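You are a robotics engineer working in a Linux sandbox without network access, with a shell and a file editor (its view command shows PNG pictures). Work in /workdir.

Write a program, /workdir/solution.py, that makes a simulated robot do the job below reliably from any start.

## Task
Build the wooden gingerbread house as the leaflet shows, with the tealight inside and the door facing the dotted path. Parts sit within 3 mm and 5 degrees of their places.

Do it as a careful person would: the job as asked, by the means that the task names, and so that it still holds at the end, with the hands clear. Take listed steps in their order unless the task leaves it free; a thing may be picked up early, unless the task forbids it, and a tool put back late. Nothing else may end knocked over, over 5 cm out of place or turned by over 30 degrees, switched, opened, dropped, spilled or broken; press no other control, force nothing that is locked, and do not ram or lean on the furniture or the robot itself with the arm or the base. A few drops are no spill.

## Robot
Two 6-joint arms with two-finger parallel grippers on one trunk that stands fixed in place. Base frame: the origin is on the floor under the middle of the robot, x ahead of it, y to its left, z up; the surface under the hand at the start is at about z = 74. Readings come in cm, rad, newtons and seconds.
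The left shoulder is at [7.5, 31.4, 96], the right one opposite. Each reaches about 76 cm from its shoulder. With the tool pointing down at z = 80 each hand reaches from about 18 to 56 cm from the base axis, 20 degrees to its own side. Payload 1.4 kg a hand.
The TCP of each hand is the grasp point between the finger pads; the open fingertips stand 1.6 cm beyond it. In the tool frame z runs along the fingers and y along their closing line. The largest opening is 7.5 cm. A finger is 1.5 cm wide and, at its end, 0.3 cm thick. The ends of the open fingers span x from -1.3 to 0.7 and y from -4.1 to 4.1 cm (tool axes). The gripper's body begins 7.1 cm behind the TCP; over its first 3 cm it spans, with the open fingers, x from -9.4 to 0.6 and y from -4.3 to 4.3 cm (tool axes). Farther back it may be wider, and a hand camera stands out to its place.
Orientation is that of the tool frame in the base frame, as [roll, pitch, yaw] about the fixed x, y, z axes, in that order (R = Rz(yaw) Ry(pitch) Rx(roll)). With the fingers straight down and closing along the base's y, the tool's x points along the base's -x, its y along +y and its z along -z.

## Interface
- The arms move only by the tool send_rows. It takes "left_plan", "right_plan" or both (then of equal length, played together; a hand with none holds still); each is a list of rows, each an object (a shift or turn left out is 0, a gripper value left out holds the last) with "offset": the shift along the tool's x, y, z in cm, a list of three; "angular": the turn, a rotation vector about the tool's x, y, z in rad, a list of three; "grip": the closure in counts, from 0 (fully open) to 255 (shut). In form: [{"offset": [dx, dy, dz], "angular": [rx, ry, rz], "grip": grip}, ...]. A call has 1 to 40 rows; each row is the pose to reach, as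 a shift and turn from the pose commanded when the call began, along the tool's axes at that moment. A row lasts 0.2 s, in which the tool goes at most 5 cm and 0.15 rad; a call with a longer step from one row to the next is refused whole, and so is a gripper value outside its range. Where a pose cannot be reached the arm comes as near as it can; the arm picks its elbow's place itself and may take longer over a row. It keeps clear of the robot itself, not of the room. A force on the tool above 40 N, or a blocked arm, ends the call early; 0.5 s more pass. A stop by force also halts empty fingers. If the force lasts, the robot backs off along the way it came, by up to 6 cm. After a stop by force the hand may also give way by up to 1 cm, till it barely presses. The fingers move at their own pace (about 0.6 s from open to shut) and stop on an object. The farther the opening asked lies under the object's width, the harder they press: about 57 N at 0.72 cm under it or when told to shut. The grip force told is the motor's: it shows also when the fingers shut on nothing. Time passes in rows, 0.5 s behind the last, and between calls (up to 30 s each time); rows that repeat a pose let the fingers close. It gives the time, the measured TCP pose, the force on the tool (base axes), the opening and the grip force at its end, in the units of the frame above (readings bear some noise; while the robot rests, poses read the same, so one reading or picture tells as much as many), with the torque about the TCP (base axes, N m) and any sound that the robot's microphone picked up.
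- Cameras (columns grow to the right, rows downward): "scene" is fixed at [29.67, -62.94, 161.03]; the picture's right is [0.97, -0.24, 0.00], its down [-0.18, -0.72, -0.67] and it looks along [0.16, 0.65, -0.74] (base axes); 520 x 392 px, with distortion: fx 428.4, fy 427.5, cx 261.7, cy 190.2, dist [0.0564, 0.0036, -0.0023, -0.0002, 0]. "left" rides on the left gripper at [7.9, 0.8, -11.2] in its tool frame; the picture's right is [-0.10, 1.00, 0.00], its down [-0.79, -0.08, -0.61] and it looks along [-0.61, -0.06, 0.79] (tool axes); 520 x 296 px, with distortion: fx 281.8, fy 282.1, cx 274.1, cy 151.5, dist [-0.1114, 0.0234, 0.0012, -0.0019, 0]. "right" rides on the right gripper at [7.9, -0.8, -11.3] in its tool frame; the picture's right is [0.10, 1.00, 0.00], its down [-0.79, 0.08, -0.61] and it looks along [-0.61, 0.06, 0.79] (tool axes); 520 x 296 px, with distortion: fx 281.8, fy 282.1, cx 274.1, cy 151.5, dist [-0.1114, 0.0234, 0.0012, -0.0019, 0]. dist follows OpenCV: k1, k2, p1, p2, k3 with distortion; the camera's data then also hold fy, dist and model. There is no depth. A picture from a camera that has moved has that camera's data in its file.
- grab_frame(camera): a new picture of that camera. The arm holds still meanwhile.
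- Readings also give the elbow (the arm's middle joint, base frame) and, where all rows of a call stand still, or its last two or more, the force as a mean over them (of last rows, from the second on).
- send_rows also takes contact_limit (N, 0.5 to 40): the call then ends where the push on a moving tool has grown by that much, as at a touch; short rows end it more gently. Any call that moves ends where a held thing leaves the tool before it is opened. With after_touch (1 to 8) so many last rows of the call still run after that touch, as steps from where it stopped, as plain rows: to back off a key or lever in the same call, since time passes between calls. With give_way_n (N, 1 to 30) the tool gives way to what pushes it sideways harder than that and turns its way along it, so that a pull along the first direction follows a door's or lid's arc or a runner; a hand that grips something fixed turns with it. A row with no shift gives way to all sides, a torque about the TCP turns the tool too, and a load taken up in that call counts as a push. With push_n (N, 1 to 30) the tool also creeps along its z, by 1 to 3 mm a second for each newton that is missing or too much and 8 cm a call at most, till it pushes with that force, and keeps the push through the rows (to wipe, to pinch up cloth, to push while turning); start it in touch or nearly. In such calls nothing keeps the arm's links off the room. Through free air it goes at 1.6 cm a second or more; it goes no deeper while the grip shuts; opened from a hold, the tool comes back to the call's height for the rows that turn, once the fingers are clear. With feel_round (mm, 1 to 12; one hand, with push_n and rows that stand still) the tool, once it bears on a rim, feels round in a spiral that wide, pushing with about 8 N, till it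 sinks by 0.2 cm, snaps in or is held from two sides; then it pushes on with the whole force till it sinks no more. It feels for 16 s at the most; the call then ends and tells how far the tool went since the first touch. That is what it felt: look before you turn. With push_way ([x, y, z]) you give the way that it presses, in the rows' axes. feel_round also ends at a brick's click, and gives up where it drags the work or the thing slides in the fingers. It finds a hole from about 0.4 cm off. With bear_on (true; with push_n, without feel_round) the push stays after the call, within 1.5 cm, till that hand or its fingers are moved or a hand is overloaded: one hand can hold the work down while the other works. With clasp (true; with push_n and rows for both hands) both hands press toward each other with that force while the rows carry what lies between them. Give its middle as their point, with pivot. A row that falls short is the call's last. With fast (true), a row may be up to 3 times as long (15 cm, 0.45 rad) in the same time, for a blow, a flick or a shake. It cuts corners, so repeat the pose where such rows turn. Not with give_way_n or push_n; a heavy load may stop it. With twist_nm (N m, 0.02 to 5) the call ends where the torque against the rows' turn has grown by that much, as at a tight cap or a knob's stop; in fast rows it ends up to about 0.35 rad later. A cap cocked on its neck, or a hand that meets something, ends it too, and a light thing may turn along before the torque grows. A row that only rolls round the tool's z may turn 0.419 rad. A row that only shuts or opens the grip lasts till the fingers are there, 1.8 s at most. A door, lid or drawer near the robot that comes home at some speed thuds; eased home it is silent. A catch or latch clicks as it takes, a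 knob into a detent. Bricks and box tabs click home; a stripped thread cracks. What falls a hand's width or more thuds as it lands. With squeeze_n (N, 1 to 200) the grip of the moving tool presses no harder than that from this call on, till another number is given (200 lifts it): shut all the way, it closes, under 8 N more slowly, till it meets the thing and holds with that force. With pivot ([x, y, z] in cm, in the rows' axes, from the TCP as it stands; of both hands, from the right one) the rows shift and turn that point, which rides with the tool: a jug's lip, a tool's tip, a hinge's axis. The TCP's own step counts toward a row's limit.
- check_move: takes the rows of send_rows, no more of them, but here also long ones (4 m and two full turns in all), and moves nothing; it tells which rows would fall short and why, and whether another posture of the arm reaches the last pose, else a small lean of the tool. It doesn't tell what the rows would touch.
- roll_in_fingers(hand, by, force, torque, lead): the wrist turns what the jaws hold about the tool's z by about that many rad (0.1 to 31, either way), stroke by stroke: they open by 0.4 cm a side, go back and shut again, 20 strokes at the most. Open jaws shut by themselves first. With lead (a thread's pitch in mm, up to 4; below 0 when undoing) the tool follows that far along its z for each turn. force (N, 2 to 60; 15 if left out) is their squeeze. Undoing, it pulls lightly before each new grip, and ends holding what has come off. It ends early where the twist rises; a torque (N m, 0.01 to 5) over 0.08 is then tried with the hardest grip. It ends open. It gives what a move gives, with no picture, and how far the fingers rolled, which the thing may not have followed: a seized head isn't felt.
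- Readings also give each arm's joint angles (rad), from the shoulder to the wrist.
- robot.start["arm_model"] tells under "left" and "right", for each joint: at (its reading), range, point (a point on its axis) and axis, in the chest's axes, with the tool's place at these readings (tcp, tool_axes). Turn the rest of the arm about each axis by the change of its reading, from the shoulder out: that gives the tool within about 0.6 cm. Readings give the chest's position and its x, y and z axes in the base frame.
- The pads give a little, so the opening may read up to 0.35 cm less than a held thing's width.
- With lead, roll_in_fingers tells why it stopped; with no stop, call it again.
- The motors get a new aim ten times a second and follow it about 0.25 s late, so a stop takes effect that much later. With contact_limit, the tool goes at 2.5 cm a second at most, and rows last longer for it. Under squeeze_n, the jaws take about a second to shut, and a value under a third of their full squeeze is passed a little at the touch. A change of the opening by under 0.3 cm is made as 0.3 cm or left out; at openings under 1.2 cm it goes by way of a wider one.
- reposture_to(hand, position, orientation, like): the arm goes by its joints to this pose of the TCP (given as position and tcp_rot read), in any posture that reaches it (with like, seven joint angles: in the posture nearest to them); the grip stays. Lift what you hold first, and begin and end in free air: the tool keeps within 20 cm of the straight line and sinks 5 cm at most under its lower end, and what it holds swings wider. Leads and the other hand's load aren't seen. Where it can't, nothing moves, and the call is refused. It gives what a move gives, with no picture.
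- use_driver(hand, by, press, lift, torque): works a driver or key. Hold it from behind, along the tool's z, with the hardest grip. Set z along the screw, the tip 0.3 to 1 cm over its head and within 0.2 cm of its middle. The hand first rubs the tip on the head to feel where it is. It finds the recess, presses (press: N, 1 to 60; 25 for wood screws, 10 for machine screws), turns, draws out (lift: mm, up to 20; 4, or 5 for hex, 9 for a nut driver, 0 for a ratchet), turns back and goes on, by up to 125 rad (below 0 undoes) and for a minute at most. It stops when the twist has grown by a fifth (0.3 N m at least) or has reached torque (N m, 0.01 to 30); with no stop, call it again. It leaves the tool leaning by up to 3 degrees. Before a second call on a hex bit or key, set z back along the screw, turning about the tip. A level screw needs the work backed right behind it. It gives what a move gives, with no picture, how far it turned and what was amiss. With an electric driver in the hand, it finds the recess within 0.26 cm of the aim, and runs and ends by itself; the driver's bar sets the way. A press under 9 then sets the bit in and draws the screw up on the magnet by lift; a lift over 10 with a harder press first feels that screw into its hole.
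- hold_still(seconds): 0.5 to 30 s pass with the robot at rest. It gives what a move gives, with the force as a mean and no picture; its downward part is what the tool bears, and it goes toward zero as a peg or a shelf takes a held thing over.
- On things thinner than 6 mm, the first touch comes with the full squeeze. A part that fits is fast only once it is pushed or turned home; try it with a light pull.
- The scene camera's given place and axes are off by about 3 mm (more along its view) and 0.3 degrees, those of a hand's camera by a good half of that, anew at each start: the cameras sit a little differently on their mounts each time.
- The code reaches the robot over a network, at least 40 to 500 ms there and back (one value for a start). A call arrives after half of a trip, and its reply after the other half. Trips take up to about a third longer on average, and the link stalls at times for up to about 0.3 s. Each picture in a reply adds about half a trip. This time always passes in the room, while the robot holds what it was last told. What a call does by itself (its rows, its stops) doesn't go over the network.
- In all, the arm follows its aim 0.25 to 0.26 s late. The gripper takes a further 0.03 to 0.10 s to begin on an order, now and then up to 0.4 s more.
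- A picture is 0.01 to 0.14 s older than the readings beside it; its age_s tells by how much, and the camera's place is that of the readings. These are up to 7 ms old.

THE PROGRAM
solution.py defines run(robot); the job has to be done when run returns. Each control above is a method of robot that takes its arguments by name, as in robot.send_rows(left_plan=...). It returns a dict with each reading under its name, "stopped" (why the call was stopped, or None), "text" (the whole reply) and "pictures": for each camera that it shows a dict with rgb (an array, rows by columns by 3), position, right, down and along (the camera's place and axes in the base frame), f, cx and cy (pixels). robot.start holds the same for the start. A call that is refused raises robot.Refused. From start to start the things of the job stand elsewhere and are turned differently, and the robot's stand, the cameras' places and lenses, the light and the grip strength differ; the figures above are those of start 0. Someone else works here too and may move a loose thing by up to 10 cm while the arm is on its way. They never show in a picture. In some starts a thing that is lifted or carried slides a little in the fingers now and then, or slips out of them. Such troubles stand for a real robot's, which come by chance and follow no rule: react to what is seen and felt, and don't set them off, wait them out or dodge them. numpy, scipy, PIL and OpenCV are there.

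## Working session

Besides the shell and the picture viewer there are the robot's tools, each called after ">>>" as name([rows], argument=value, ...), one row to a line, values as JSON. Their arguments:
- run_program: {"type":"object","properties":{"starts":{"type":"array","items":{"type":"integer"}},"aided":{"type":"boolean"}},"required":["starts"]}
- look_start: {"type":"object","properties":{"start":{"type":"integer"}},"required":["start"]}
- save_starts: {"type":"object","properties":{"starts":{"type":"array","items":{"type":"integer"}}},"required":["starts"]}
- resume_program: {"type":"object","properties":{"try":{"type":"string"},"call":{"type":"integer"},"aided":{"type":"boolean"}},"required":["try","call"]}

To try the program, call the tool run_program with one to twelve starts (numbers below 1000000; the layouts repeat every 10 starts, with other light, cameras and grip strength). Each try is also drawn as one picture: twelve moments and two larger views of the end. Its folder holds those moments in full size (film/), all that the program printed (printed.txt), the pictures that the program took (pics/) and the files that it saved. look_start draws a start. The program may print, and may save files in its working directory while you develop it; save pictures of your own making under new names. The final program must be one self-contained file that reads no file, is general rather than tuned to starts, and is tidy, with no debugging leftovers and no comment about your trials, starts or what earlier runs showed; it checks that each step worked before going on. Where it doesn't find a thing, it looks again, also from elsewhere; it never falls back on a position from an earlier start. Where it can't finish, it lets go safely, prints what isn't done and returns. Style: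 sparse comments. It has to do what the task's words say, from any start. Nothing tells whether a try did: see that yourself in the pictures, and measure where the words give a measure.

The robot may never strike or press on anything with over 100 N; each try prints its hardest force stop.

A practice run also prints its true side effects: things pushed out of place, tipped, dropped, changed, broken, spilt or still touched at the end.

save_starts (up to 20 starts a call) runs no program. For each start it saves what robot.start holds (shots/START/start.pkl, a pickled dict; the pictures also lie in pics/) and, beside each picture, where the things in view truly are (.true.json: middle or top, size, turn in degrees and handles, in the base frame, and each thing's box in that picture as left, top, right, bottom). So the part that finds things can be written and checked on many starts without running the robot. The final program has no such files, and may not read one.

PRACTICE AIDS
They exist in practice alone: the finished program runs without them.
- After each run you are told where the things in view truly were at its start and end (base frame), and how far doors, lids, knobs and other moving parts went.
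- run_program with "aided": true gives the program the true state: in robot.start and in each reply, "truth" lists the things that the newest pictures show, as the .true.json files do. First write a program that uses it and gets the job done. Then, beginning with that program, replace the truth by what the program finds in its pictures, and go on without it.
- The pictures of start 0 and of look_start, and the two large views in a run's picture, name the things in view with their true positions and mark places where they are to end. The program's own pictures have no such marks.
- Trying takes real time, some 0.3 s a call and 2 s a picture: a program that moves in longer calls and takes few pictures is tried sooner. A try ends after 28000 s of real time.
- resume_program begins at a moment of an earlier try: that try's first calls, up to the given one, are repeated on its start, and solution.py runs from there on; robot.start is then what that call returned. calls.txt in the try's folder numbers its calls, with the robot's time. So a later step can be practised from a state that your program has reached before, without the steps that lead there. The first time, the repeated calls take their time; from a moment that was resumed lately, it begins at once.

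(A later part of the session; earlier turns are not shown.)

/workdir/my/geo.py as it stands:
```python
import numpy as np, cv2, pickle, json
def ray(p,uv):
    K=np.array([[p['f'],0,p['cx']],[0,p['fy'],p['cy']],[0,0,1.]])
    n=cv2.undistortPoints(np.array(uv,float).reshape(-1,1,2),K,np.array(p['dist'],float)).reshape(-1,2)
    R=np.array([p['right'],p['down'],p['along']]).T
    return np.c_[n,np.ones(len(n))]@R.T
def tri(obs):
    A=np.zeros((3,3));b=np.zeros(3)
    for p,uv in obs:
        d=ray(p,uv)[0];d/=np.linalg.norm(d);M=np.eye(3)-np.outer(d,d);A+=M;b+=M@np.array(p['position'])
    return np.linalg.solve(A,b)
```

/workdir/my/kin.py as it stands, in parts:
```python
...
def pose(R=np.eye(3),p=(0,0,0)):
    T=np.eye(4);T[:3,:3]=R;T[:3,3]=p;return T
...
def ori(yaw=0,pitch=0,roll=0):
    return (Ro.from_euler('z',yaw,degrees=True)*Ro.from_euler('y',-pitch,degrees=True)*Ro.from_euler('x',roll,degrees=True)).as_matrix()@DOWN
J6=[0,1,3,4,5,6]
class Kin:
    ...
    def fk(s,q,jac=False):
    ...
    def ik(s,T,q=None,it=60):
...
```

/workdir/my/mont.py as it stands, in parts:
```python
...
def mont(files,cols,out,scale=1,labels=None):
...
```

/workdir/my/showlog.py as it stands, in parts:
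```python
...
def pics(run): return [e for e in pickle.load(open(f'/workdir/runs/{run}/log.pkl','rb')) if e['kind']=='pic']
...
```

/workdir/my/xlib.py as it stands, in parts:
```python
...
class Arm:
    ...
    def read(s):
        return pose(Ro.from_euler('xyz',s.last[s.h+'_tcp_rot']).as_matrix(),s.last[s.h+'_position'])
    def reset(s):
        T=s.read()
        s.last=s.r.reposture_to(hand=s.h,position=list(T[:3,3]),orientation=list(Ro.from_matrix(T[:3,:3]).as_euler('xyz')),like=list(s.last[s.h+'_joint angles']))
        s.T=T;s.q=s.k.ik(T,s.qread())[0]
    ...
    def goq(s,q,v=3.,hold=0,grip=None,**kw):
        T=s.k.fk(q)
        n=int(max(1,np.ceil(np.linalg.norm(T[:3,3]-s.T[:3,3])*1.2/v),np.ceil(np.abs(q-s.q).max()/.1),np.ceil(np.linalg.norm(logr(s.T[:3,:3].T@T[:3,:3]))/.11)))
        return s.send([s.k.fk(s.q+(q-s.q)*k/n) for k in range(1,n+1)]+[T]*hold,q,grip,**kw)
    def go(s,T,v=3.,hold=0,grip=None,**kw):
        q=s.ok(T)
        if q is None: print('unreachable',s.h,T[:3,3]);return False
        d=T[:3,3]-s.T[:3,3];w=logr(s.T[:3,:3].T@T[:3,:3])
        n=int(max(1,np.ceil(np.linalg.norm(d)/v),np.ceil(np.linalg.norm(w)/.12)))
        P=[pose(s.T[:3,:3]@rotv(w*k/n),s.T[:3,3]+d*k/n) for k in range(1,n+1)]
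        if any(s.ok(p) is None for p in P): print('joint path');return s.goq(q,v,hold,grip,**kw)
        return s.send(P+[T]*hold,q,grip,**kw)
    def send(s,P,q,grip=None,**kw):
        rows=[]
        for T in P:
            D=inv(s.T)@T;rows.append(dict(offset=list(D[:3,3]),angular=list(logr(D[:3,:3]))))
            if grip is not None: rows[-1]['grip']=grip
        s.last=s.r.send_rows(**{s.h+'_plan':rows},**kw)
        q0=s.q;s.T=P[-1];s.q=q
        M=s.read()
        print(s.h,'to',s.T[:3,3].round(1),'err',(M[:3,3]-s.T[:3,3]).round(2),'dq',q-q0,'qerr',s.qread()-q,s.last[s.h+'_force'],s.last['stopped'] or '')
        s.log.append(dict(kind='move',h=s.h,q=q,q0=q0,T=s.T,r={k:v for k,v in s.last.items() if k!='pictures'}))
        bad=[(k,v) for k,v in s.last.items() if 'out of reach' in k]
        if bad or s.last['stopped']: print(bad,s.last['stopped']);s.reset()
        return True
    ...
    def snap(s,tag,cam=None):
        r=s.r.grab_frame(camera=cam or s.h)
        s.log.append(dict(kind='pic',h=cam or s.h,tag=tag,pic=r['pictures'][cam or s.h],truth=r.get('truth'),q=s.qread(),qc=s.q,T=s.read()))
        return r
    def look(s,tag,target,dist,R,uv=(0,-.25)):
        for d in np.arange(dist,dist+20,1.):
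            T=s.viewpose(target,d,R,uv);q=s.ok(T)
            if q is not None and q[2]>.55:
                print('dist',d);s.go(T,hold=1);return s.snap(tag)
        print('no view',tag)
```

View /workdir/my/a.png

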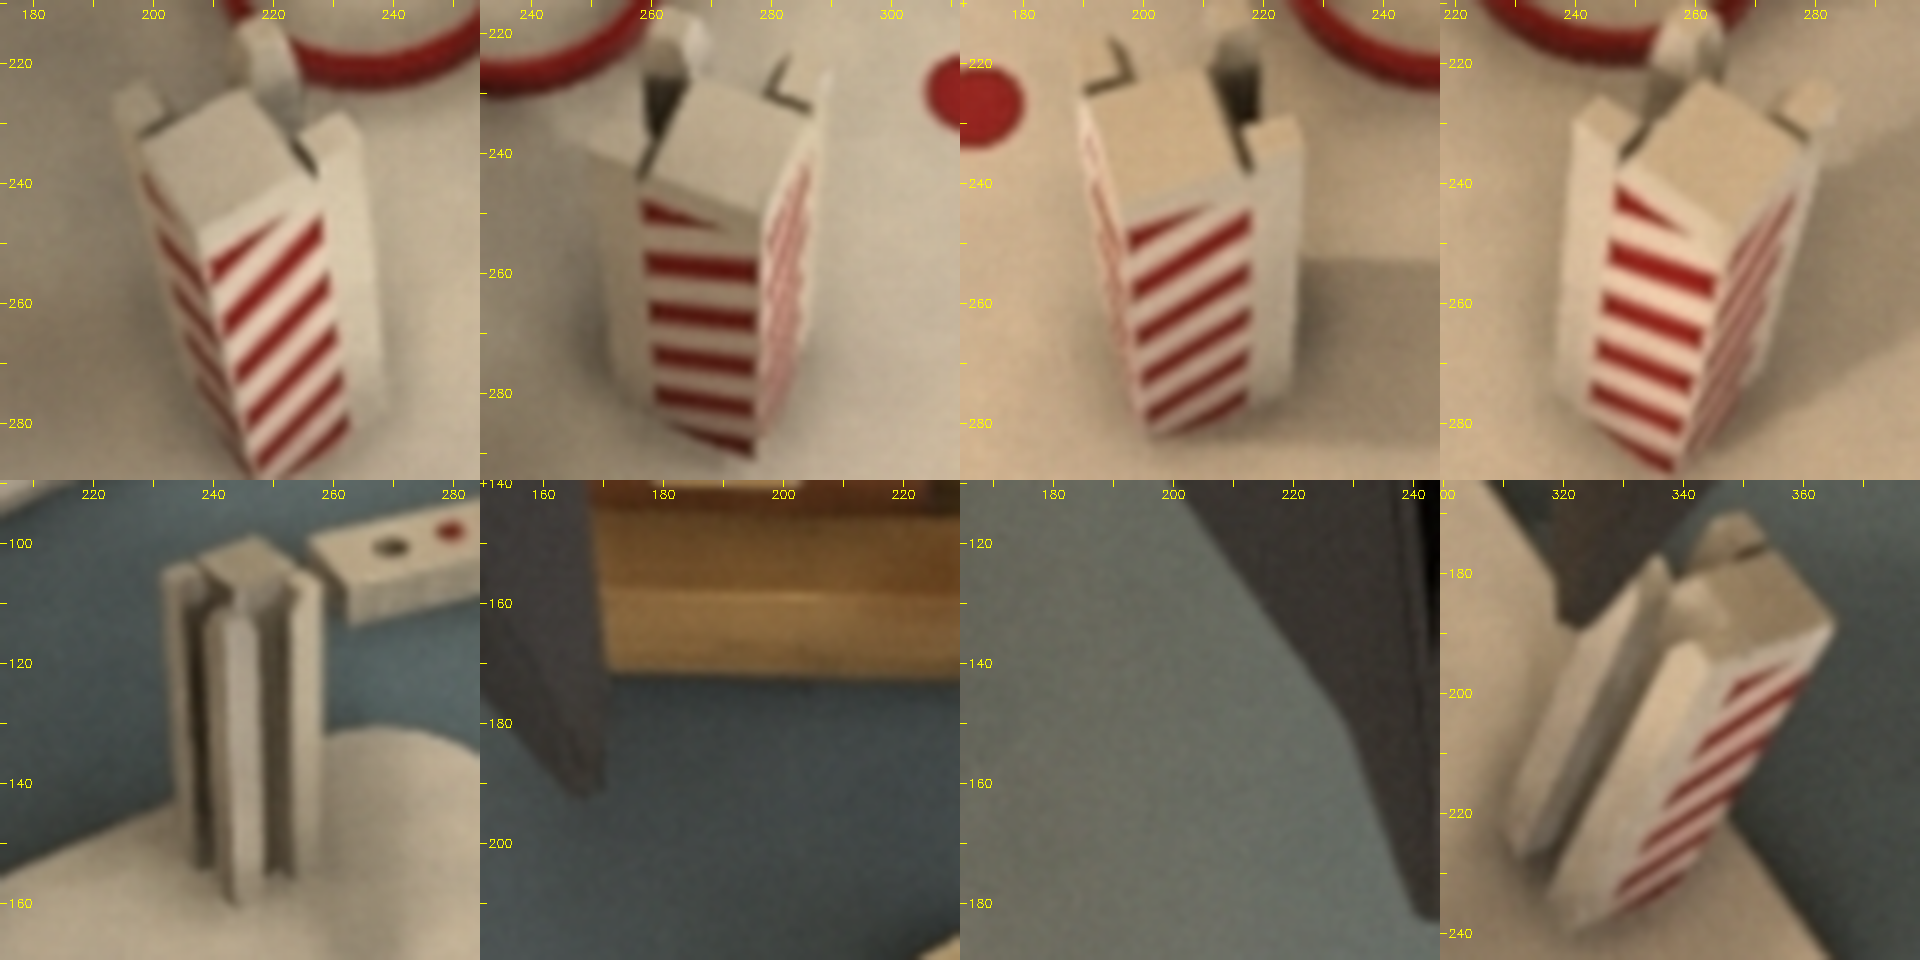

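```bash
cd /workdir; cat >> my/geo.py <<'E'
def proj(p,P,T=None):
    if T is None:
        R=np.array([p['right'],p['down'],p['along']]).T;c=np.array(p['position'])
    else: R=T[:3,:3];c=T[:3,3]
    X=(P-c)@R;x=X[...,0]/X[...,2];y=X[...,1]/X[...,2];k1,k2,p1,p2,k3=p['dist'];r=x*x+y*y
    f=1+k1*r+k2*r*r
    return np.stack([p['f']*(x*f+2*p1*x*y+p2*(r+2*x*x))+p['cx'],p['fy']*(y*f+p1*(r+2*y*y)+2*p2*x*y)+p['cy']],-1)
def ortho(p,O,U,V,ur,vr,k,T=None):
    u=np.arange(ur[0],ur[1],1/k)+.5/k;v=np.arange(vr[1],vr[0],-1/k)-.5/k
    P=np.array(O)+u[None,:,None]*np.array(U)+v[:,None,None]*np.array(V)
    uv=proj(p,P,T).astype(np.float32)
    return cv2.remap(p['rgb'],uv[...,0],uv[...,1],cv2.INTER_CUBIC)
def grid(im,ur,vr,k,step=1):
    im=np.ascontiguousarray(np.clip(im,0,255).astype(np.uint8)[:,:,::-1]);o=im.copy()
    for u in np.arange(np.ceil(ur[0]/step)*step,ur[1],step):
        X=int((u-ur[0])*k);cv2.line(o,(X,0),(X,9999),(255,255,0),1);cv2.putText(im,'%g'%u,(X+1,12),0,.4,(0,255,255),1)
    for v in np.arange(np.ceil(vr[0]/step)*step,vr[1],step):
        Y=int((vr[1]-v)*k);cv2.line(o,(0,Y),(9999,Y),(255,255,0),1);cv2.putText(im,'%g'%v,(1,Y-2),0,.4,(0,255,255),1)
    return cv2.addWeighted(im,.75,o,.25,0)
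E
python3 - <<'E'
from my.geo import *
from my.mont import mont
L=[]
for s in (6,16,12,7,0,10):
    p=pickle.load(open(f'shots/{s}/start.pkl','rb'))['pictures']['scene']
    t=[t for t in json.load(open(f'shots/{s}/pics/000_scene.true.json'))['things'] if 'base' in t['name']][0]
    a=np.radians(t['yaw']);U=[np.cos(a),np.sin(a),0];V=[-np.sin(a),np.cos(a),0]
    L.append(grid(ortho(p,t['centre'][:2]+[75.6],U,V,(-12,12),(-12,12),26),(-12,12),(-12,12),26,2))
mont(L,3,'my/a.png')
E
```

```text
(no output)
```

View /workdir/my/a.png

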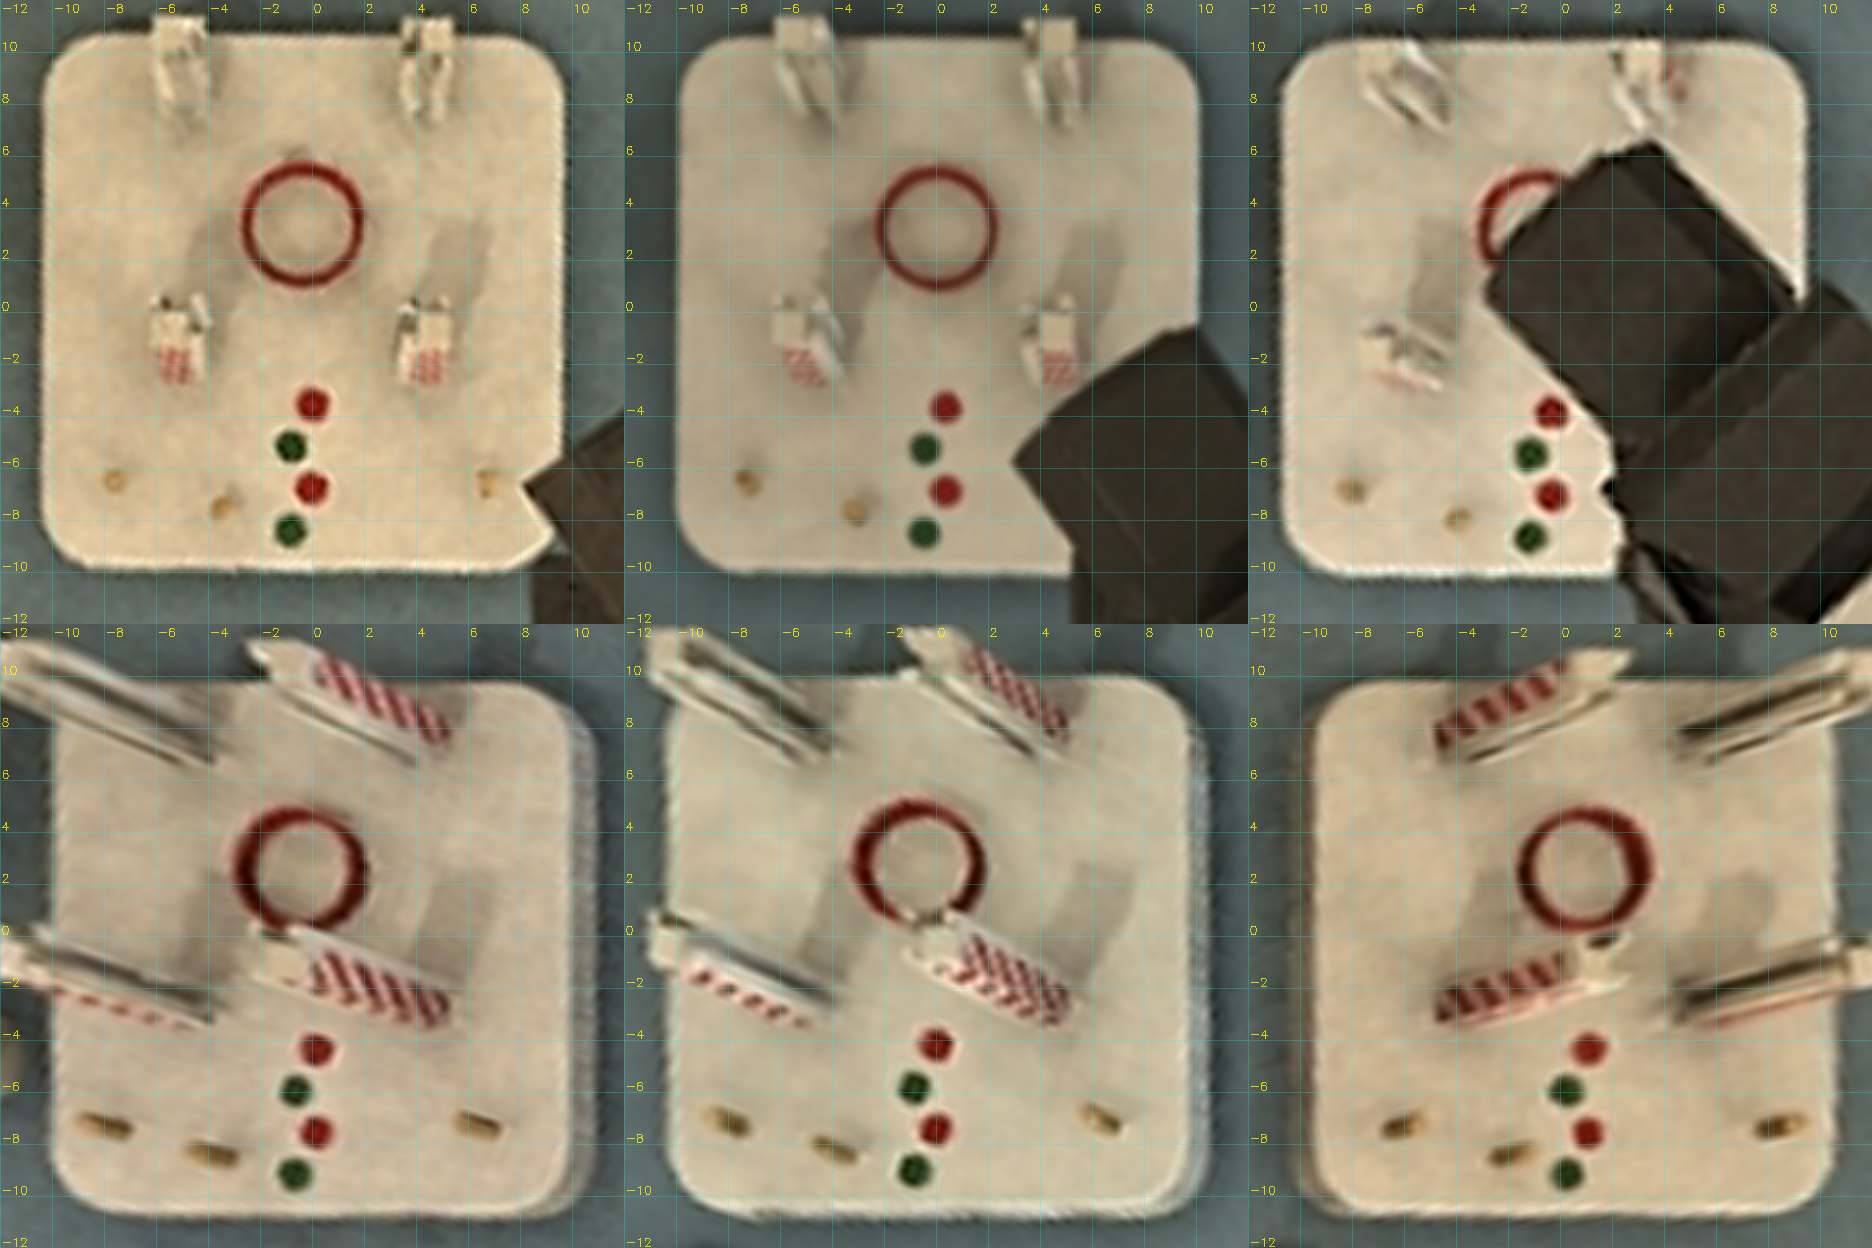

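```bash
cd /workdir; sed -i "s/^        print(s.h,'to',/        if 0: print(s.h,'to',/; s/print('dist',d);//" my/xlib.py; cat > my/x4.py <<'E'
def run(robot):
    log=[]
    L=Arm(robot,'left',log);R=Arm(robot,'right',log)
    tr={}
    for t in robot.start['truth']: tr.setdefault(t['name'],[]).append(t)
    B=np.array(tr['snowy house base'][0]['centre'])
    try:
        L.reset();R.reset()
        R.go(pose(ori(0,0),[29,-42,98]));L.go(pose(ori(-10,10),[38,25,98]))
        L.go(pose(ori(-20,18),[B[0]-2,B[1]+3,87]),hold=2)
        for t in (.5,1,2,4):
            L.last=robot.hold_still(seconds=t);log.append(dict(kind='hold',h='left',q=L.q,r=L.last))
        q0=L.q.copy()
        sg=np.array([1,1,1,1,1,1.])
        n=0
        for a in list(range(1,11))+list(range(9,-11,-1))+list(range(-9,1)):
            L.goq(q0+a*.005*sg*[.6,1,1,1,1,1]);n+=1
            if n%2==0: L.snap('hyst')
        for j in range(6):
            for a in (1,2,3,4,3,2,1,0,-1,-2,-1,0):
                q=q0.copy();q[j]+=a*(.006,-.015,-.015,.015,.015,.015)[j];L.goq(q);log[-1]['j']=j
                if a in (4,-2): L.snap('j%d'%j)
    finally:
        pickle.dump(log,open('log.pkl','wb'))
E
cat my/kin.py my/xlib.py my/x4.py > solution.py
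```

```text
(no output)
```

>>> run_program(starts=[1], aided=true)

```text
start 1: the program ran to its end; ended at 116 s after 153 calls; force stops 0; side effects: none; picture: runs/008_start1/film.png
truly, at the start (base frame, cm): snowy house base middle [52.3, 2.9, 77.8], turned -96.0 degrees; door gable middle [58.1, 33.5, 81.0], turned -90.0 degrees; window gable middle [58.0, 21.9, 81.0], turned -90.0 degrees; side wall middle [53.3, 33.5, 77.9], turned -90.0 degrees; side wall middle [53.2, 21.9, 77.9], turned -90.0 degrees; roof panel middle [50.8, -14.8, 75.2], turned -93.0 degrees; roof panel middle [42.7, -31.0, 75.2], turned -110.0 degrees; ridge bar middle [63.0, -18.6, 75.2], turned 3.0 degrees; chimney middle [56.5, -30.3, 75.6], turned -103.0 degrees; battery tealight middle [36.0, 15.1, 75.8], turned -97.0 degrees; wooden fir middle [39.0, 21.1, 77.1], turned -107.0 degrees; wooden fir middle [36.9, 30.1, 77.1], turned -119.0 degrees; striped lamp post middle [47.2, 35.9, 77.1], turned -85.0 degrees
truly, at the end (base frame, cm): snowy house base middle [52.3, 2.9, 77.8], turned -96.0 degrees; door gable middle [58.1, 33.5, 81.0], turned -90.0 degrees; window gable middle [58.0, 21.9, 81.0], turned -90.0 degrees; side wall middle [53.3, 33.5, 77.9], turned -90.0 degrees; side wall middle [53.2, 21.9, 77.9], turned -90.0 degrees; roof panel middle [50.8, -14.8, 75.2], turned -93.0 degrees; roof panel middle [42.7, -31.0, 75.2], turned -110.0 degrees; ridge bar middle [63.0, -18.6, 75.2], turned 3.0 degrees; chimney middle [56.5, -30.3, 75.6], turned -103.0 degrees; battery tealight middle [36.0, 15.1, 75.8], turned -97.0 degrees; wooden fir middle [39.0, 21.1, 77.1], turned -107.0 degrees; wooden fir middle [36.9, 30.1, 77.1], turned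 -119.0 degrees; striped lamp post middle [47.2, 35.9, 77.1], turned -85.0 degrees; slotted wall holder middle [55.7, 27.7, 75.1], turned -90.0 degrees; house leaflet middle [80.3, 12.5, 87.3], turned -88.0 degrees
```

```bash
python3 -c "import matplotlib; print(matplotlib.__version__)"; python3 -c "import numpy,scipy,cv2; print(numpy.__version__,scipy.__version__,cv2.__version__)"
```

```text
2.3.5 1.16.1 4.12.0Traceback (most recent call last):
  File "<string>", line 1, in <module>
    import matplotlib; print(matplotlib.__version__)
    ^^^^^^^^^^^^^^^^^
ModuleNotFoundError: No module named 'matplotlib'
```

```bash
cd /workdir; cat > my/plot.py <<'E'
import numpy as np,cv2
COL=[(200,0,0),(0,0,220),(0,150,0),(0,150,200),(180,0,180),(150,150,0),(0,0,0),(120,120,120)]
def panel(series,title='',w=480,h=320,line=True):
    im=np.full((h,w,3),255,np.uint8)
    X=np.concatenate([np.asarray(s[0],float) for s in series]);Y=np.concatenate([np.asarray(s[1],float) for s in series])
    x0,x1,y0,y1=np.nanmin(X),np.nanmax(X)+1e-9,np.nanmin(Y),np.nanmax(Y)+1e-9
    f=lambda x,y:(int(50+(x-x0)/(x1-x0)*(w-60)),int(h-22-(y-y0)/(y1-y0)*(h-44)))
    def ticks(a,b):
        s=10**np.floor(np.log10((b-a)/3));s*=[m for m in(1,2,5,10) if (b-a)/(s*m)<=8][0]
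        return np.arange(np.ceil(a/s)*s,b,s)
    for x in ticks(x0,x1):cv2.line(im,f(x,y0),f(x,y1),(225,)*3);cv2.putText(im,'%.4g'%round(x,8),(f(x,y0)[0]-12,h-6),0,.38,(0,0,0))
    for y in ticks(y0,y1):cv2.line(im,f(x0,y),f(x1,y),(225,)*3);cv2.putText(im,'%.4g'%round(y,8),(2,f(x0,y)[1]+4),0,.38,(0,0,0))
    for k,s in enumerate(series):
        P=[f(x,y) for x,y in zip(s[0],s[1]) if np.isfinite(y)]
        if line:cv2.polylines(im,[np.array(P)],False,COL[k%8],1,cv2.LINE_AA)
        for p in P:cv2.circle(im,p,2,COL[k%8],-1)
    cv2.putText(im,title,(60,14),0,.5,(0,0,0));return im
E
python3 - <<'E'
from my.plot import *
from my.mont import mont
from my.kin import *
import pickle
np.set_printoptions(precision=1,suppress=True,linewidth=160)
l=pickle.load(open('runs/008_start1/log.pkl','rb'))
K=Kin(pickle.load(open('shots/1/start.pkl','rb')),'left')
def qq(e):
    r=e['r'];return np.array(r['left_joint angles'])[J6]
m=[e for e in l if e['kind'] in('move','hold') and e['h']=='left']
for e in m[1:6]: print(e['r']['time_s'],(qq(e)-e['q'])*1000,e['r']['left_force'])
q0=m[1]['q'];print(q0*1000)
A=m[5:46];P=[]
for j in range(6):
    B=[e for e in m if e.get('j')==j]
    P.append(panel([([1000*(e['q'][j]-q0[j]) for e in S],[1000*(qq(e)[j]-q0[j]) for e in S]) for S in (A,B)],'j%d'%(j+1),600,420))
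mont(P,3,'my/a.png')
print(np.diff([e['r']['time_s'] for e in A])[:8])
E
```

```text
7.8 [ -7.1 -13.7   9.   -1.  -11.5  -8.7] [-7.3, 5.1, -1.7]
8.9 [ -5.1 -13.7   9.   -1.  -10.5  -8.7] [-7.1, 5.1, 0.0]
10.5 [ -5.1 -13.7   9.   -1.  -10.5  -8.7] [-6.5, 5.1, -2.2]
13.1 [ -5.1 -13.7   9.   -1.  -10.5  -8.7] [-6.5, 4.3, -0.5]
17.8 [ -5.1 -13.7   7.   -1.  -10.5  -8.7] [-6.2, 4.3, -1.7]
[ 501.1  863.7 1024.   943.  1617.5  144.7]
[0.8 0.8 1.2 0.8 1.  0.8 0.9 0.9]
```

View /workdir/my/a.png

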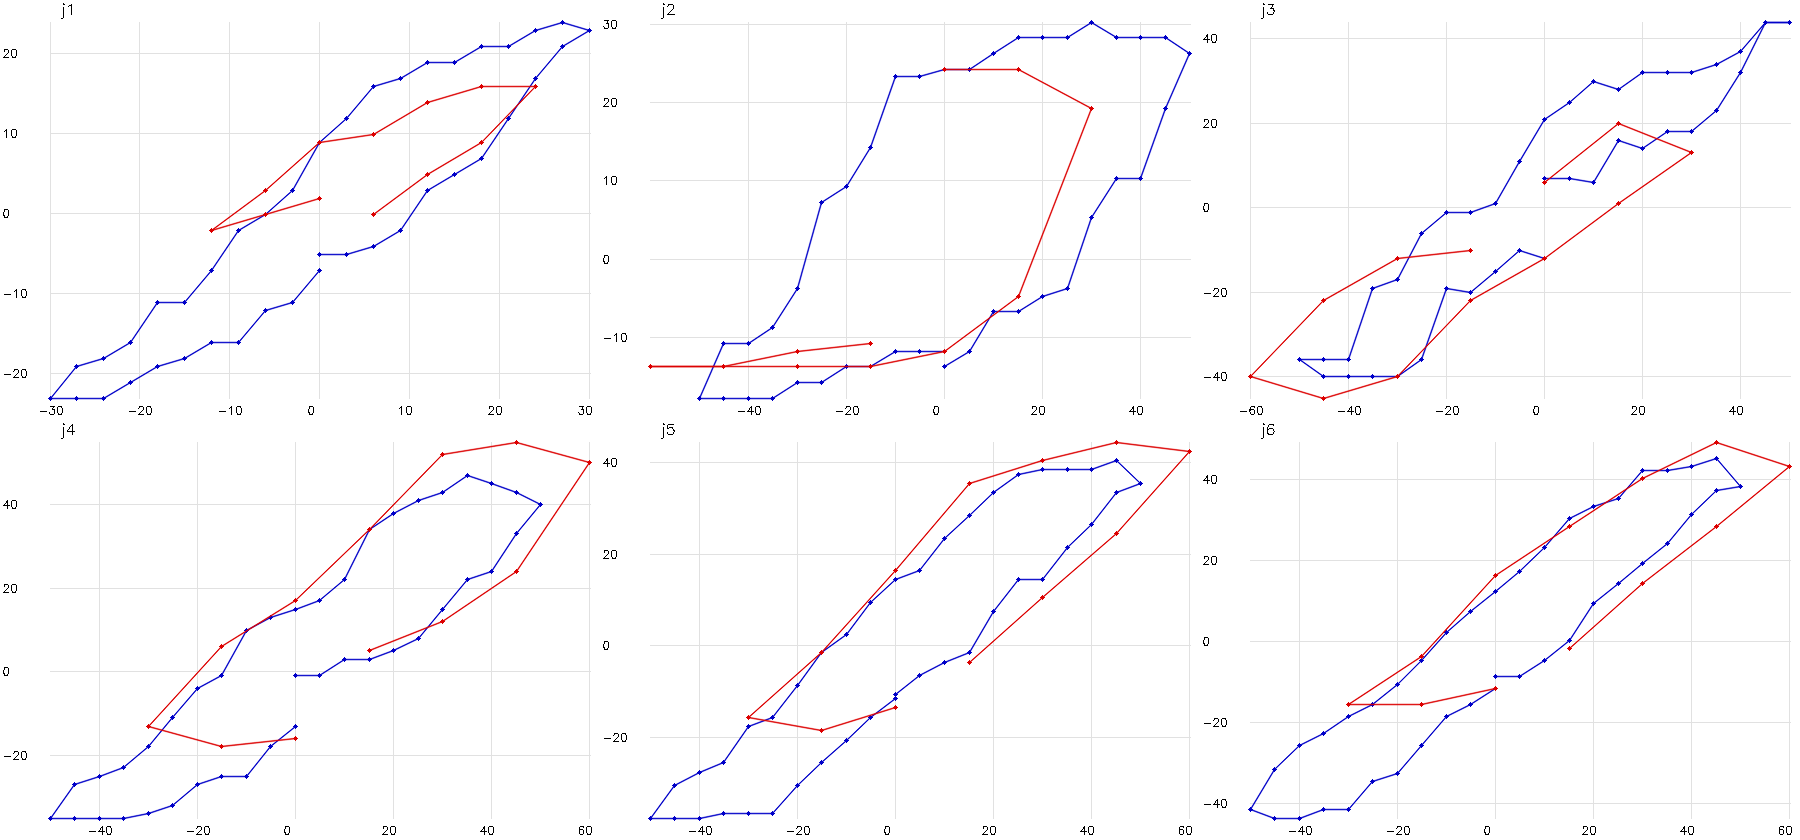

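```bash
cd /workdir; python3 - <<'E'
from my.plot import *
from my.mont import mont
from my.kin import *
import pickle
np.set_printoptions(precision=1,suppress=True,linewidth=180)
l=pickle.load(open('runs/008_start1/log.pkl','rb'))
K=Kin(pickle.load(open('shots/1/start.pkl','rb')),'left')
def qq(e):
    r=e['r'];q=np.array(r['left_joint angles'])[J6]
    return K.ik(pose(Ro.from_euler('xyz',r['left_tcp_rot']).as_matrix(),r['left_position']),q)[0]
def tau(e):
    r=e['r'];J=K.fk(qq(e),True)[1];return J.T@np.r_[np.array(r['left_force'])/100,r['left_torque']]
m=[e for e in l if e['kind'] in('move','hold') and e['h']=='left'][1:]
Q=np.array([qq(e) for e in m]);C=np.array([e['q'] for e in m]);Tq=np.array([tau(e) for e in m])
QJ=np.array([np.array(e['r']['left_joint angles'])[J6] for e in m])
print('joint read - ik',np.std(QJ-Q,0)*1000)
P=[panel([((Q-C)[:,j]*1000,Tq[:,j])],'tau vs err j%d'%(j+1),600,300,False) for j in range(6)]
n=np.arange(len(m))
P+=[panel([(n,(C[:,j]-C[0,j])*1000),(n,(Q[:,j]-C[0,j])*1000)],'j%d'%(j+1),600,300) for j in range(6)]
mont(P,3,'my/a.png')
E
```

```text
joint read - ik [0.6 1.  1.7 1.3 0.9 0.8]
```

View /workdir/my/a.png

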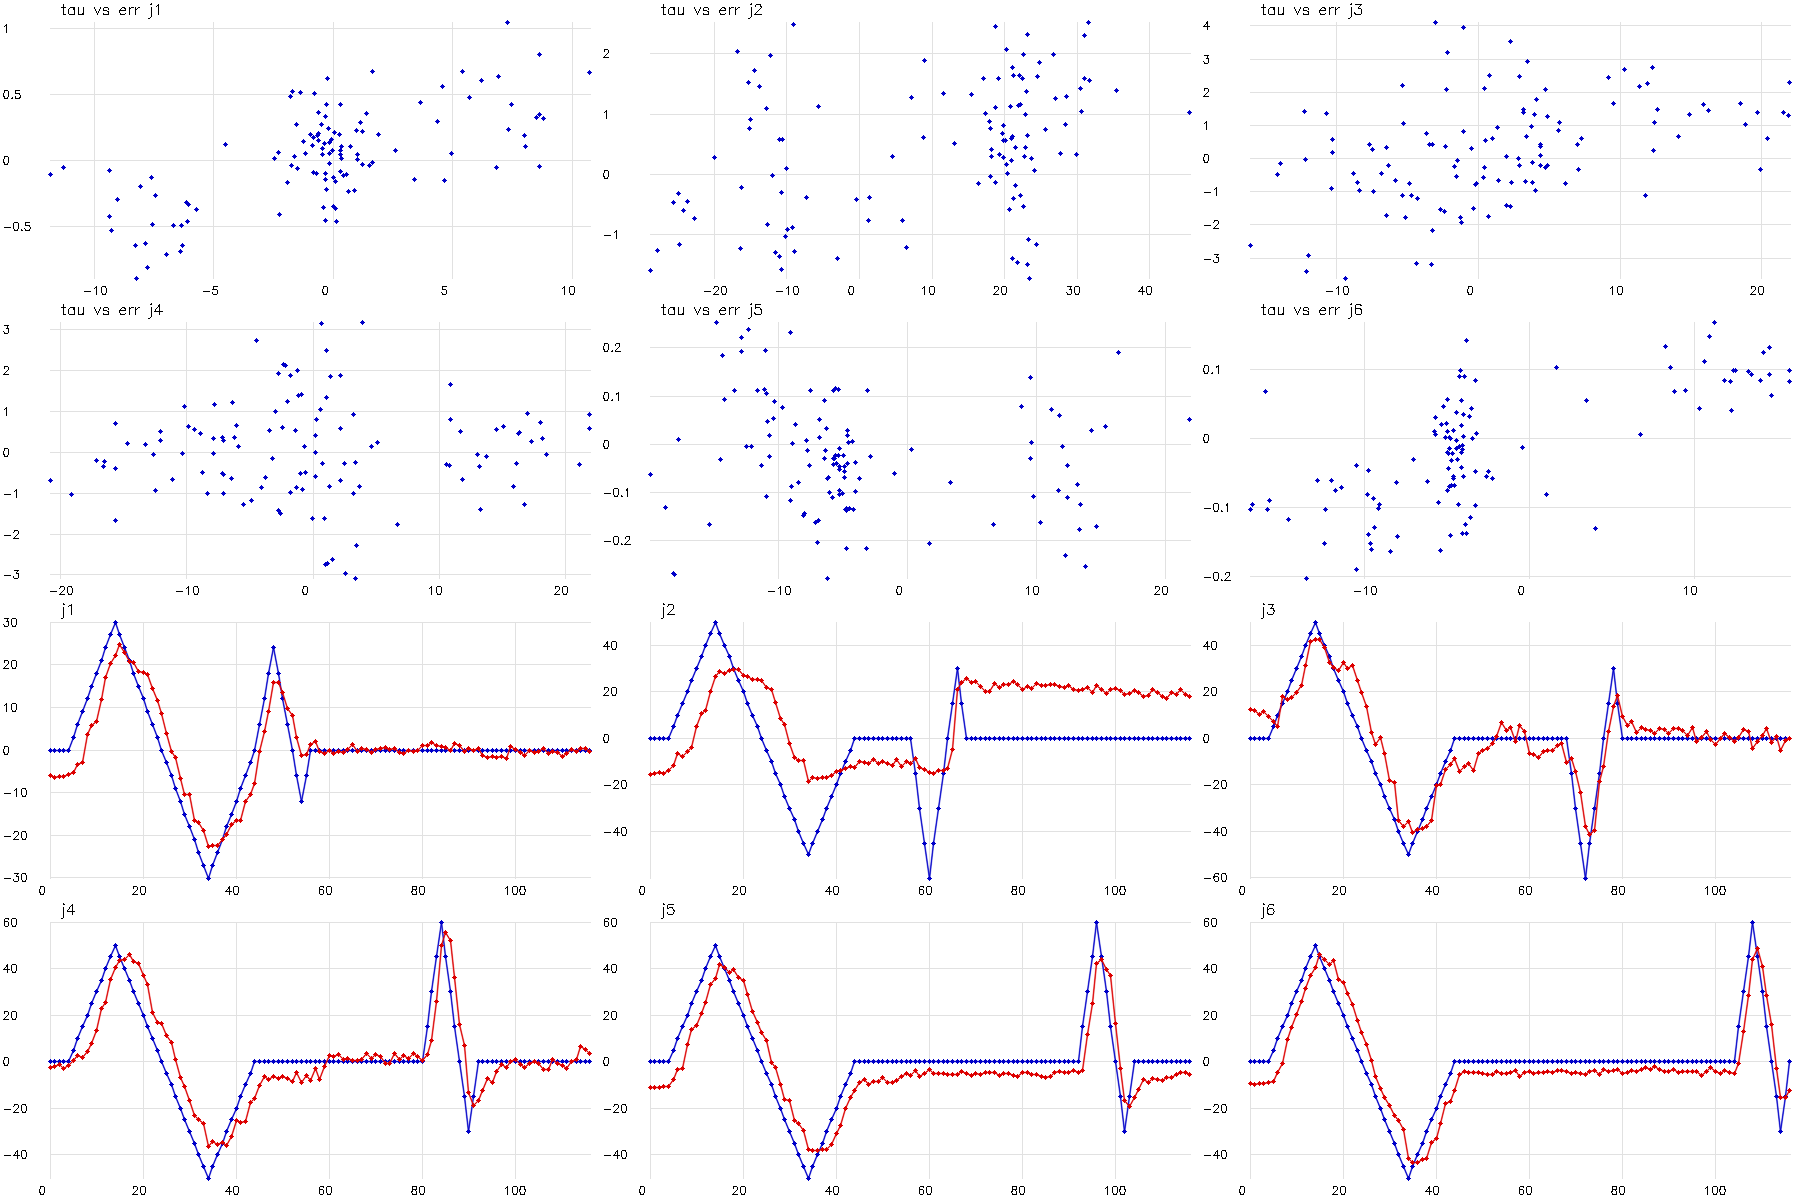

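```bash
cd /workdir; mkdir -p src; cat > src/a_geom.py <<'E'
import itertools

import cv2
import numpy as np
from scipy.spatial import ConvexHull
from scipy.spatial.transform import Rotation

# Lengths are in cm; a pose is a 4 x 4 matrix.
DEG = np.pi / 180
EX, EY, EZ = np.eye(3)
norm = np.linalg.norm


def unit(v):
    return np.asarray(v, float) / norm(v)


def skew(v):
    return np.array([[0, -v[2], v[1]], [v[2], 0, -v[0]], [-v[1], v[0], 0]])


def turn(vector):
    return cv2.Rodrigues(np.asarray(vector, float))[0]


def turn_of(R):
    return Rotation.from_matrix(R[:3, :3]).as_rotvec()


def pose(R=np.eye(3), p=(0, 0, 0)):
    T = np.eye(4)
    T[:3, :3], T[:3, 3] = R, p
    return T


def shift(x=0, y=0, z=0):
    return pose(p=(x, y, z))


def spin(axis, degrees):
    return pose(turn(np.multiply(axis, degrees * DEG)))


def inv(T):
    return pose(T[:3, :3].T, -T[:3, :3].T @ T[:3, 3])


def apply(T, points):
    return np.asarray(points) @ T[:3, :3].T + T[:3, 3]


def gap(A, B):
    """Shift and turn, in base axes, that lead from pose B to pose A."""
    return np.r_[A[:3, 3] - B[:3, 3], turn_of(A[:3, :3] @ B[:3, :3].T)]


def nudged(T, step):
    return pose(turn(step[3:]) @ T[:3, :3], T[:3, 3] + step[:3])


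def heading(T):
    return np.arctan2(T[1, 0], T[0, 0]) / DEG


def lean(T):
    return np.arccos(np.clip(T[2, 2], -1, 1)) / DEG
E
cat > src/b_render.py <<'E'


# ---------------------------------------------------------------- drawing known shapes

class Block:
    """The convex hull of some points."""

    def __init__(self, points, colour, paint=(), hole=None):
        hull = ConvexHull(np.array(points, float))
        planes = hull.equations[np.unique(hull.equations.round(4), axis=0, return_index=True)[1]]
        self.corners, self.normals, self.offsets = hull.points[hull.vertices], planes[:, :3], -planes[:, 3]
        self.colour, self.paint, self.hole = colour, paint, hole

    def cast(self, origin, R, rays):
        room = self.offsets - self.normals @ origin
        front = room < 0
        if not front.any():
            return np.zeros(0, int), np.zeros(0), np.zeros((0, 3))
        near = (self.normals @ R / room[:, None]).astype(np.float32)
        entry = near[front] @ rays
        first = entry.min(0)
        hit = np.flatnonzero(first > np.maximum((near[~front] @ rays).max(0), 1e-4))
        return hit, 1 / first[hit], self.normals[front][entry[:, hit].argmin(0)]

    def distance(self, points):
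        return (points @ self.normals.T - self.offsets).max(-1)


class Turned:
    """A cone, cylinder or ball about an upright axis: radius squared = a + b z + c z z."""

    def __init__(self, z0, z1, r0, r1, colour, paint=(), hole=None, at=(0, 0), belly=None):
        heights = [z0, (z0 + z1) / 2, z1]
        radii = np.array([r0, belly or (r0 + r1) / 2, r1])
        self.square, self.span = np.polyfit(heights, radii ** 2, 2), (z0, z1)
        self.centre, r = np.array([*at, 0.]), radii.max()
        self.corners = self.centre + list(itertools.product((-r, r), (-r, r), self.span))
        self.colour, self.paint, self.hole = colour, paint, hole

    def cast(self, origin, R, rays):
        (c, b, a), (z0, z1) = self.square, self.span
        (x, y, z), (dx, dy, dz) = origin - self.centre, R @ rays
        A = dx * dx + dy * dy - c * dz * dz
        B = x * dx + y * dy - (c * z + b / 2) * dz
        with np.errstate(all='ignore'):
            side = (-B - np.sqrt(B * B - A * (x * x + y * y - a - b * z - c * z * z))) / A
            height = z + side * dz
            side[~((height >= z0) & (height <= z1) & (side > 0))] = np.inf
            end = z1 if z > z1 else z0
            cap = (end - z) / dz
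            inside = (x + cap * dx) ** 2 + (y + cap * dy) ** 2 <= a + b * end + c * end * end
            cap[~(inside & (cap > 0) & (not z0 < z < z1))] = np.inf
        hit = np.flatnonzero(np.minimum(side, cap) < np.inf)
        depth, flat = np.minimum(side, cap)[hit], (cap < side)[hit]
        normal = np.c_[x + depth * dx[hit], y + depth * dy[hit], -b / 2 - c * (z + depth * dz[hit])]
        normal[flat] = EZ if z > z1 else -EZ
        return hit, depth, normal / (norm(normal, axis=1)[:, None] + 1e-9)

    def distance(self, points):
        x, y, z = np.moveaxis(points - self.centre, -1, 0)
        level = np.clip(z, *self.span)
        radial = np.hypot(x, y) - np.sqrt(np.maximum(np.polyval(self.square, level), 0))
        return np.maximum(radial, np.maximum(z - self.span[1], self.span[0] - z))


def box(x, y, z, colour, **more):
    return Block(list(itertools.product(x, y, z)), colour, **more)


def ball(z, r, colour, **more):
    return Turned(z - r, z + r, 0, 0, colour, belly=r, **more)


class Lens:
    FINE = 2
    known = {}

    def __init__(self, picture):
        self.size = picture['rgb'].shape[:2]
        self.K = np.array([[picture['f'], 0, picture['cx']], [0, picture['fy'], picture['cy']], [0, 0, 1]])
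        self.dist = np.array(picture['dist'], float)
        # Scattered sample points keep straight edges from snapping to the pixel grid.
        grid = np.mgrid[:self.size[0] * self.FINE, :self.size[1] * self.FINE][::-1]
        spots = (grid + .5 + np.random.default_rng(0).uniform(-.5, .5, grid.shape)) / self.FINE - .5
        self.grid = self.rays(spots.reshape(2, -1).T).T.reshape(3, *grid.shape[1:]).astype(np.float32)

    @classmethod
    def of(cls, picture):
        key = (picture['f'], picture['cx'], picture['cy'], *picture['dist'])
        if key not in cls.known:
            cls.known[key] = cls(picture)
        return cls.known[key]

    def rays(self, pixels):
        flat = cv2.undistortPoints(np.reshape(pixels, (-1, 1, 2)).astype(float), self.K, self.dist)[:, 0]
        return np.c_[flat, np.ones(len(flat))]

    def pixels(self, points):
        depth = np.maximum(points[..., 2], .05)
        x, y = np.clip(points[..., 0] / depth, -1.6, 1.6), np.clip(points[..., 1] / depth, -1.2, 1.2)
        k1, k2, p1, p2 = self.dist[:4]
        r = x * x + y * y
        gain = 1 + k1 * r + k2 * r * r
        u = x * gain + 2 * p1 * x * y + p2 * (r + 2 * x * x)
        v = y * gain + 2 * p2 * x * y + p1 * (r + 2 * y * y)
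        return np.stack([self.K[0, 0] * u + self.K[0, 2], self.K[1, 1] * v + self.K[1, 2]], -1)

    def window(self, points, margin):
        """Rows and columns of the fine grid that hold these points."""
        spots = (self.pixels(points) + .5) * self.FINE
        limit = np.array(self.size[::-1]) * self.FINE
        (x0, y0), (x1, y1) = np.clip([spots.min(0) - margin, spots.max(0) + margin], 0, limit).astype(int)
        return (y0, y1, x0, x1) if points[:, 2].max() > .5 else (0, 0, 0, 0)


def draw(lens, camera, bodies, window=None):
    """Colour, depth and body number on the lens's fine grid; bodies are (solids, pose)."""
    shape = lens.grid.shape[1:]
    colour, depth = np.empty((*shape, 3), np.float32), np.full(shape, 1e3, np.float32)
    colour[:] = CLOTH
    owner = np.full(shape, -1, np.int16)
    top, bottom, left, right = window or (0, shape[0], 0, shape[1])
    for number, (solids, T) in enumerate(bodies):
        eye = inv(T) @ camera
        origin, R = eye[:3, 3], eye[:3, :3]
        for solid in solids:
            y0, y1, x0, x1 = lens.window((solid.corners - origin) @ R, 6)
            y0, y1, x0, x1 = max(y0, top), min(y1, bottom), max(x0, left), min(x1, right)
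            if y1 <= y0 or x1 <= x0:
                continue
            rays = lens.grid[:, y0:y1, x0:x1].reshape(3, -1)
            hit, far, normal = solid.cast(origin, R, rays)
            at = (y0 + hit // (x1 - x0)) * shape[1] + x0 + hit % (x1 - x0)
            seen = far < depth.ravel()[at]
            hit, far, at, shade = hit[seen], far[seen], at[seen], .76 + .24 * (normal @ T[2, :3])[seen]
            tint = np.tile(np.float32(solid.colour), (len(hit), 1))
            if solid.paint or solid.hole:
                way = R @ rays[:, hit]
                spot = (origin[:, None] + way * far).astype(np.float32)
                for covers, dye in solid.paint:
                    tint[covers(*spot)] = dye
                if solid.hole:
                    inside, dye = solid.hole
                    back = np.where(way[2] < 0, solid.corners[:, 2].min(), solid.corners[:, 2].max())
                    mouth = inside(*spot[:2])
                    tint[mouth] = dye
                    keep = ~(mouth & inside(*(spot + way * (back - spot[2]) / way[2])[:2]))
                    far, at, shade, tint = far[keep], at[keep], shade[keep], tint[keep]
            colour.reshape(-1, 3)[at], depth.ravel()[at], owner.ravel()[at] = tint * shade[:, None], far, number
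    return colour, depth, owner
E
cat > my/models0.py <<'E'
CLOTH=(82,100,106);SNOW=(190,178,160);RED=(135,28,26);GREEN=(34,72,42);WOOD=(175,135,80)
BROWN=(140,78,38);YELLOW=(215,165,60);DARK=(52,50,48)
def mk_base(p):
    a=np.linspace(0,np.pi/2,7)
    def outline(inset,z):
        r=p['rad']-inset
        return [(sx*(10-p['rad']+r*np.cos(t)),p['cy']+sy*(p['hy']-p['rad']+r*np.sin(t)),z) for sx in(-1,1) for sy in (-1,1) for t in a]
    H=p['H']
    def dots(s): return lambda x,y,z:((x-s*p['dx'])**2+(np.abs(y-p['dy']+(s<0)*p['dstep']+p['dstep'])-p['dstep'])**2<p['dr']**2)
    S=[Block(outline(0,0)+outline(0,H-p['bev'])+outline(p['bev'],H),SNOW,[(dots(1),RED),(dots(-1),GREEN)])]
    S.append(Turned(H,H+p['rh'],p['ro'],p['ro'],RED,hole=(lambda x,y:x*x+y*y<p['ri']**2,tuple(.7*np.array(RED)))))
    for at in ((-p['fx'],p['fy']),(p['fx'],p['fy']),(p['lx'],p['ly'])):
        S.append(Turned(H,H+p['ph'],p['pr'],p['pr'],WOOD,at=at))
    X0,X1,Y0,Y1,Z=p['X0'],p['X1'],p['Y0'],p['Y1'],p['Z']
    for sx in(-1,1):
        for sy in(-1,1):
            def stripes(x,y,z,sx=sx,sy=sy):
                u=np.where(sy*y>Y1-.01,-sy*(x-sx*(X0+X1)/2),sx*(y-sy*(Y0+Y1)/2))
                return ((sy*y>Y1-.01)|(sx*x>X1-.01))&(np.abs(u)<p['sw'])&(z<p['st'])&(z>p['sb'])&((z-p['sl']*u-p['sp'])%p['per']<p['duty'])
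            S.append(box((sx*X0,sx*X1),(sy*Y0,sy*Y1),(H,Z),SNOW,paint=[(stripes,RED)]))
            S.append(box((sx*(X0-p['lip']),sx*X0),(sy*(Y1-p['lt']),sy*Y1),(H,Z),SNOW))
            S.append(box((sx*(X1-p['lt']),sx*X1),(sy*(Y0-p['lip']),sy*Y0),(H,Z),SNOW))
            S.append(box((sx*(X0-p['lip']),sx*X0),(sy*Y0,sy*(Y0+p['lt'])),(H,Z),SNOW))
            S.append(box((sx*X0,sx*(X0+p['lt'])),(sy*(Y0-p['lip']),sy*Y0),(H,Z),SNOW))
    return S
PB=dict(rad=3.,cy=-2.75,hy=10.25,H=1.6,bev=.2,dx=.4,dy=-6.8,dstep=1.6,dr=.6,rh=.5,ro=2.35,ri=2.05,fx=7.2,fy=-9.8,lx=-3.1,ly=-11,ph=1.2,pr=.4,
 X0=4.1,X1=5.3,Y0=4.6,Y1=5.8,Z=7.6,lip=.5,lt=.25,sw=.6,st=7.3,sb=1.7,sl=.6,sp=0.,per=1.1,duty=.5)
E
cat > my/dev.py <<'E'
import sys,pickle,json,time
sys.path.insert(0,'/workdir')
for f in ('src/a_geom.py','src/b_render.py','my/models0.py'): exec(compile(open('/workdir/'+f).read(),f,'exec'))
from my.mont import mont
from my.showlog import pics
from my.geo import ortho,grid
from my.plot import panel
np.set_printoptions(precision=2,suppress=True,linewidth=170)
def campose(p): return pose(Rotation.from_matrix(np.array([p['right'],p['down'],p['along']]).T).as_matrix(),p['position'])
def truth(start,name):
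    o={}
    for s in (start%10,start%10+10):
      for c in ('scene','left','right'):
        for t in json.load(open(f'/workdir/shots/{s}/pics/000_{c}.true.json'))['things']:
            if name in t['name']: o[tuple(t['centre'])]=t
    return [shift(*t['centre'][:2],t['foot_top_z'][0])@spin(EZ,t['yaw']) for t in o.values()]
def bgr(a): return np.ascontiguousarray(np.clip(a,0,255).astype(np.uint8)[::-1,::-1,::-1])
E
python3 - <<'E'
from my.dev import *
P=pics('007_start7');B=truth(7,'base')[0]@shift(0,2.75);M=mk_base(PB)
L=[]
for i in (1,20):
    p=P[i]['pic'];lens=Lens.of(p);t=time.time();c,d,o=draw(lens,campose(p),[(M,B)]);print(time.time()-t)
    L+=[bgr(cv2.resize(p['rgb'],None,fx=2,fy=2,interpolation=cv2.INTER_CUBIC)),bgr(c)]
mont(L,2,'my/a.png',.8)
E
```

```text
0.047739505767822266
0.03223752975463867
```

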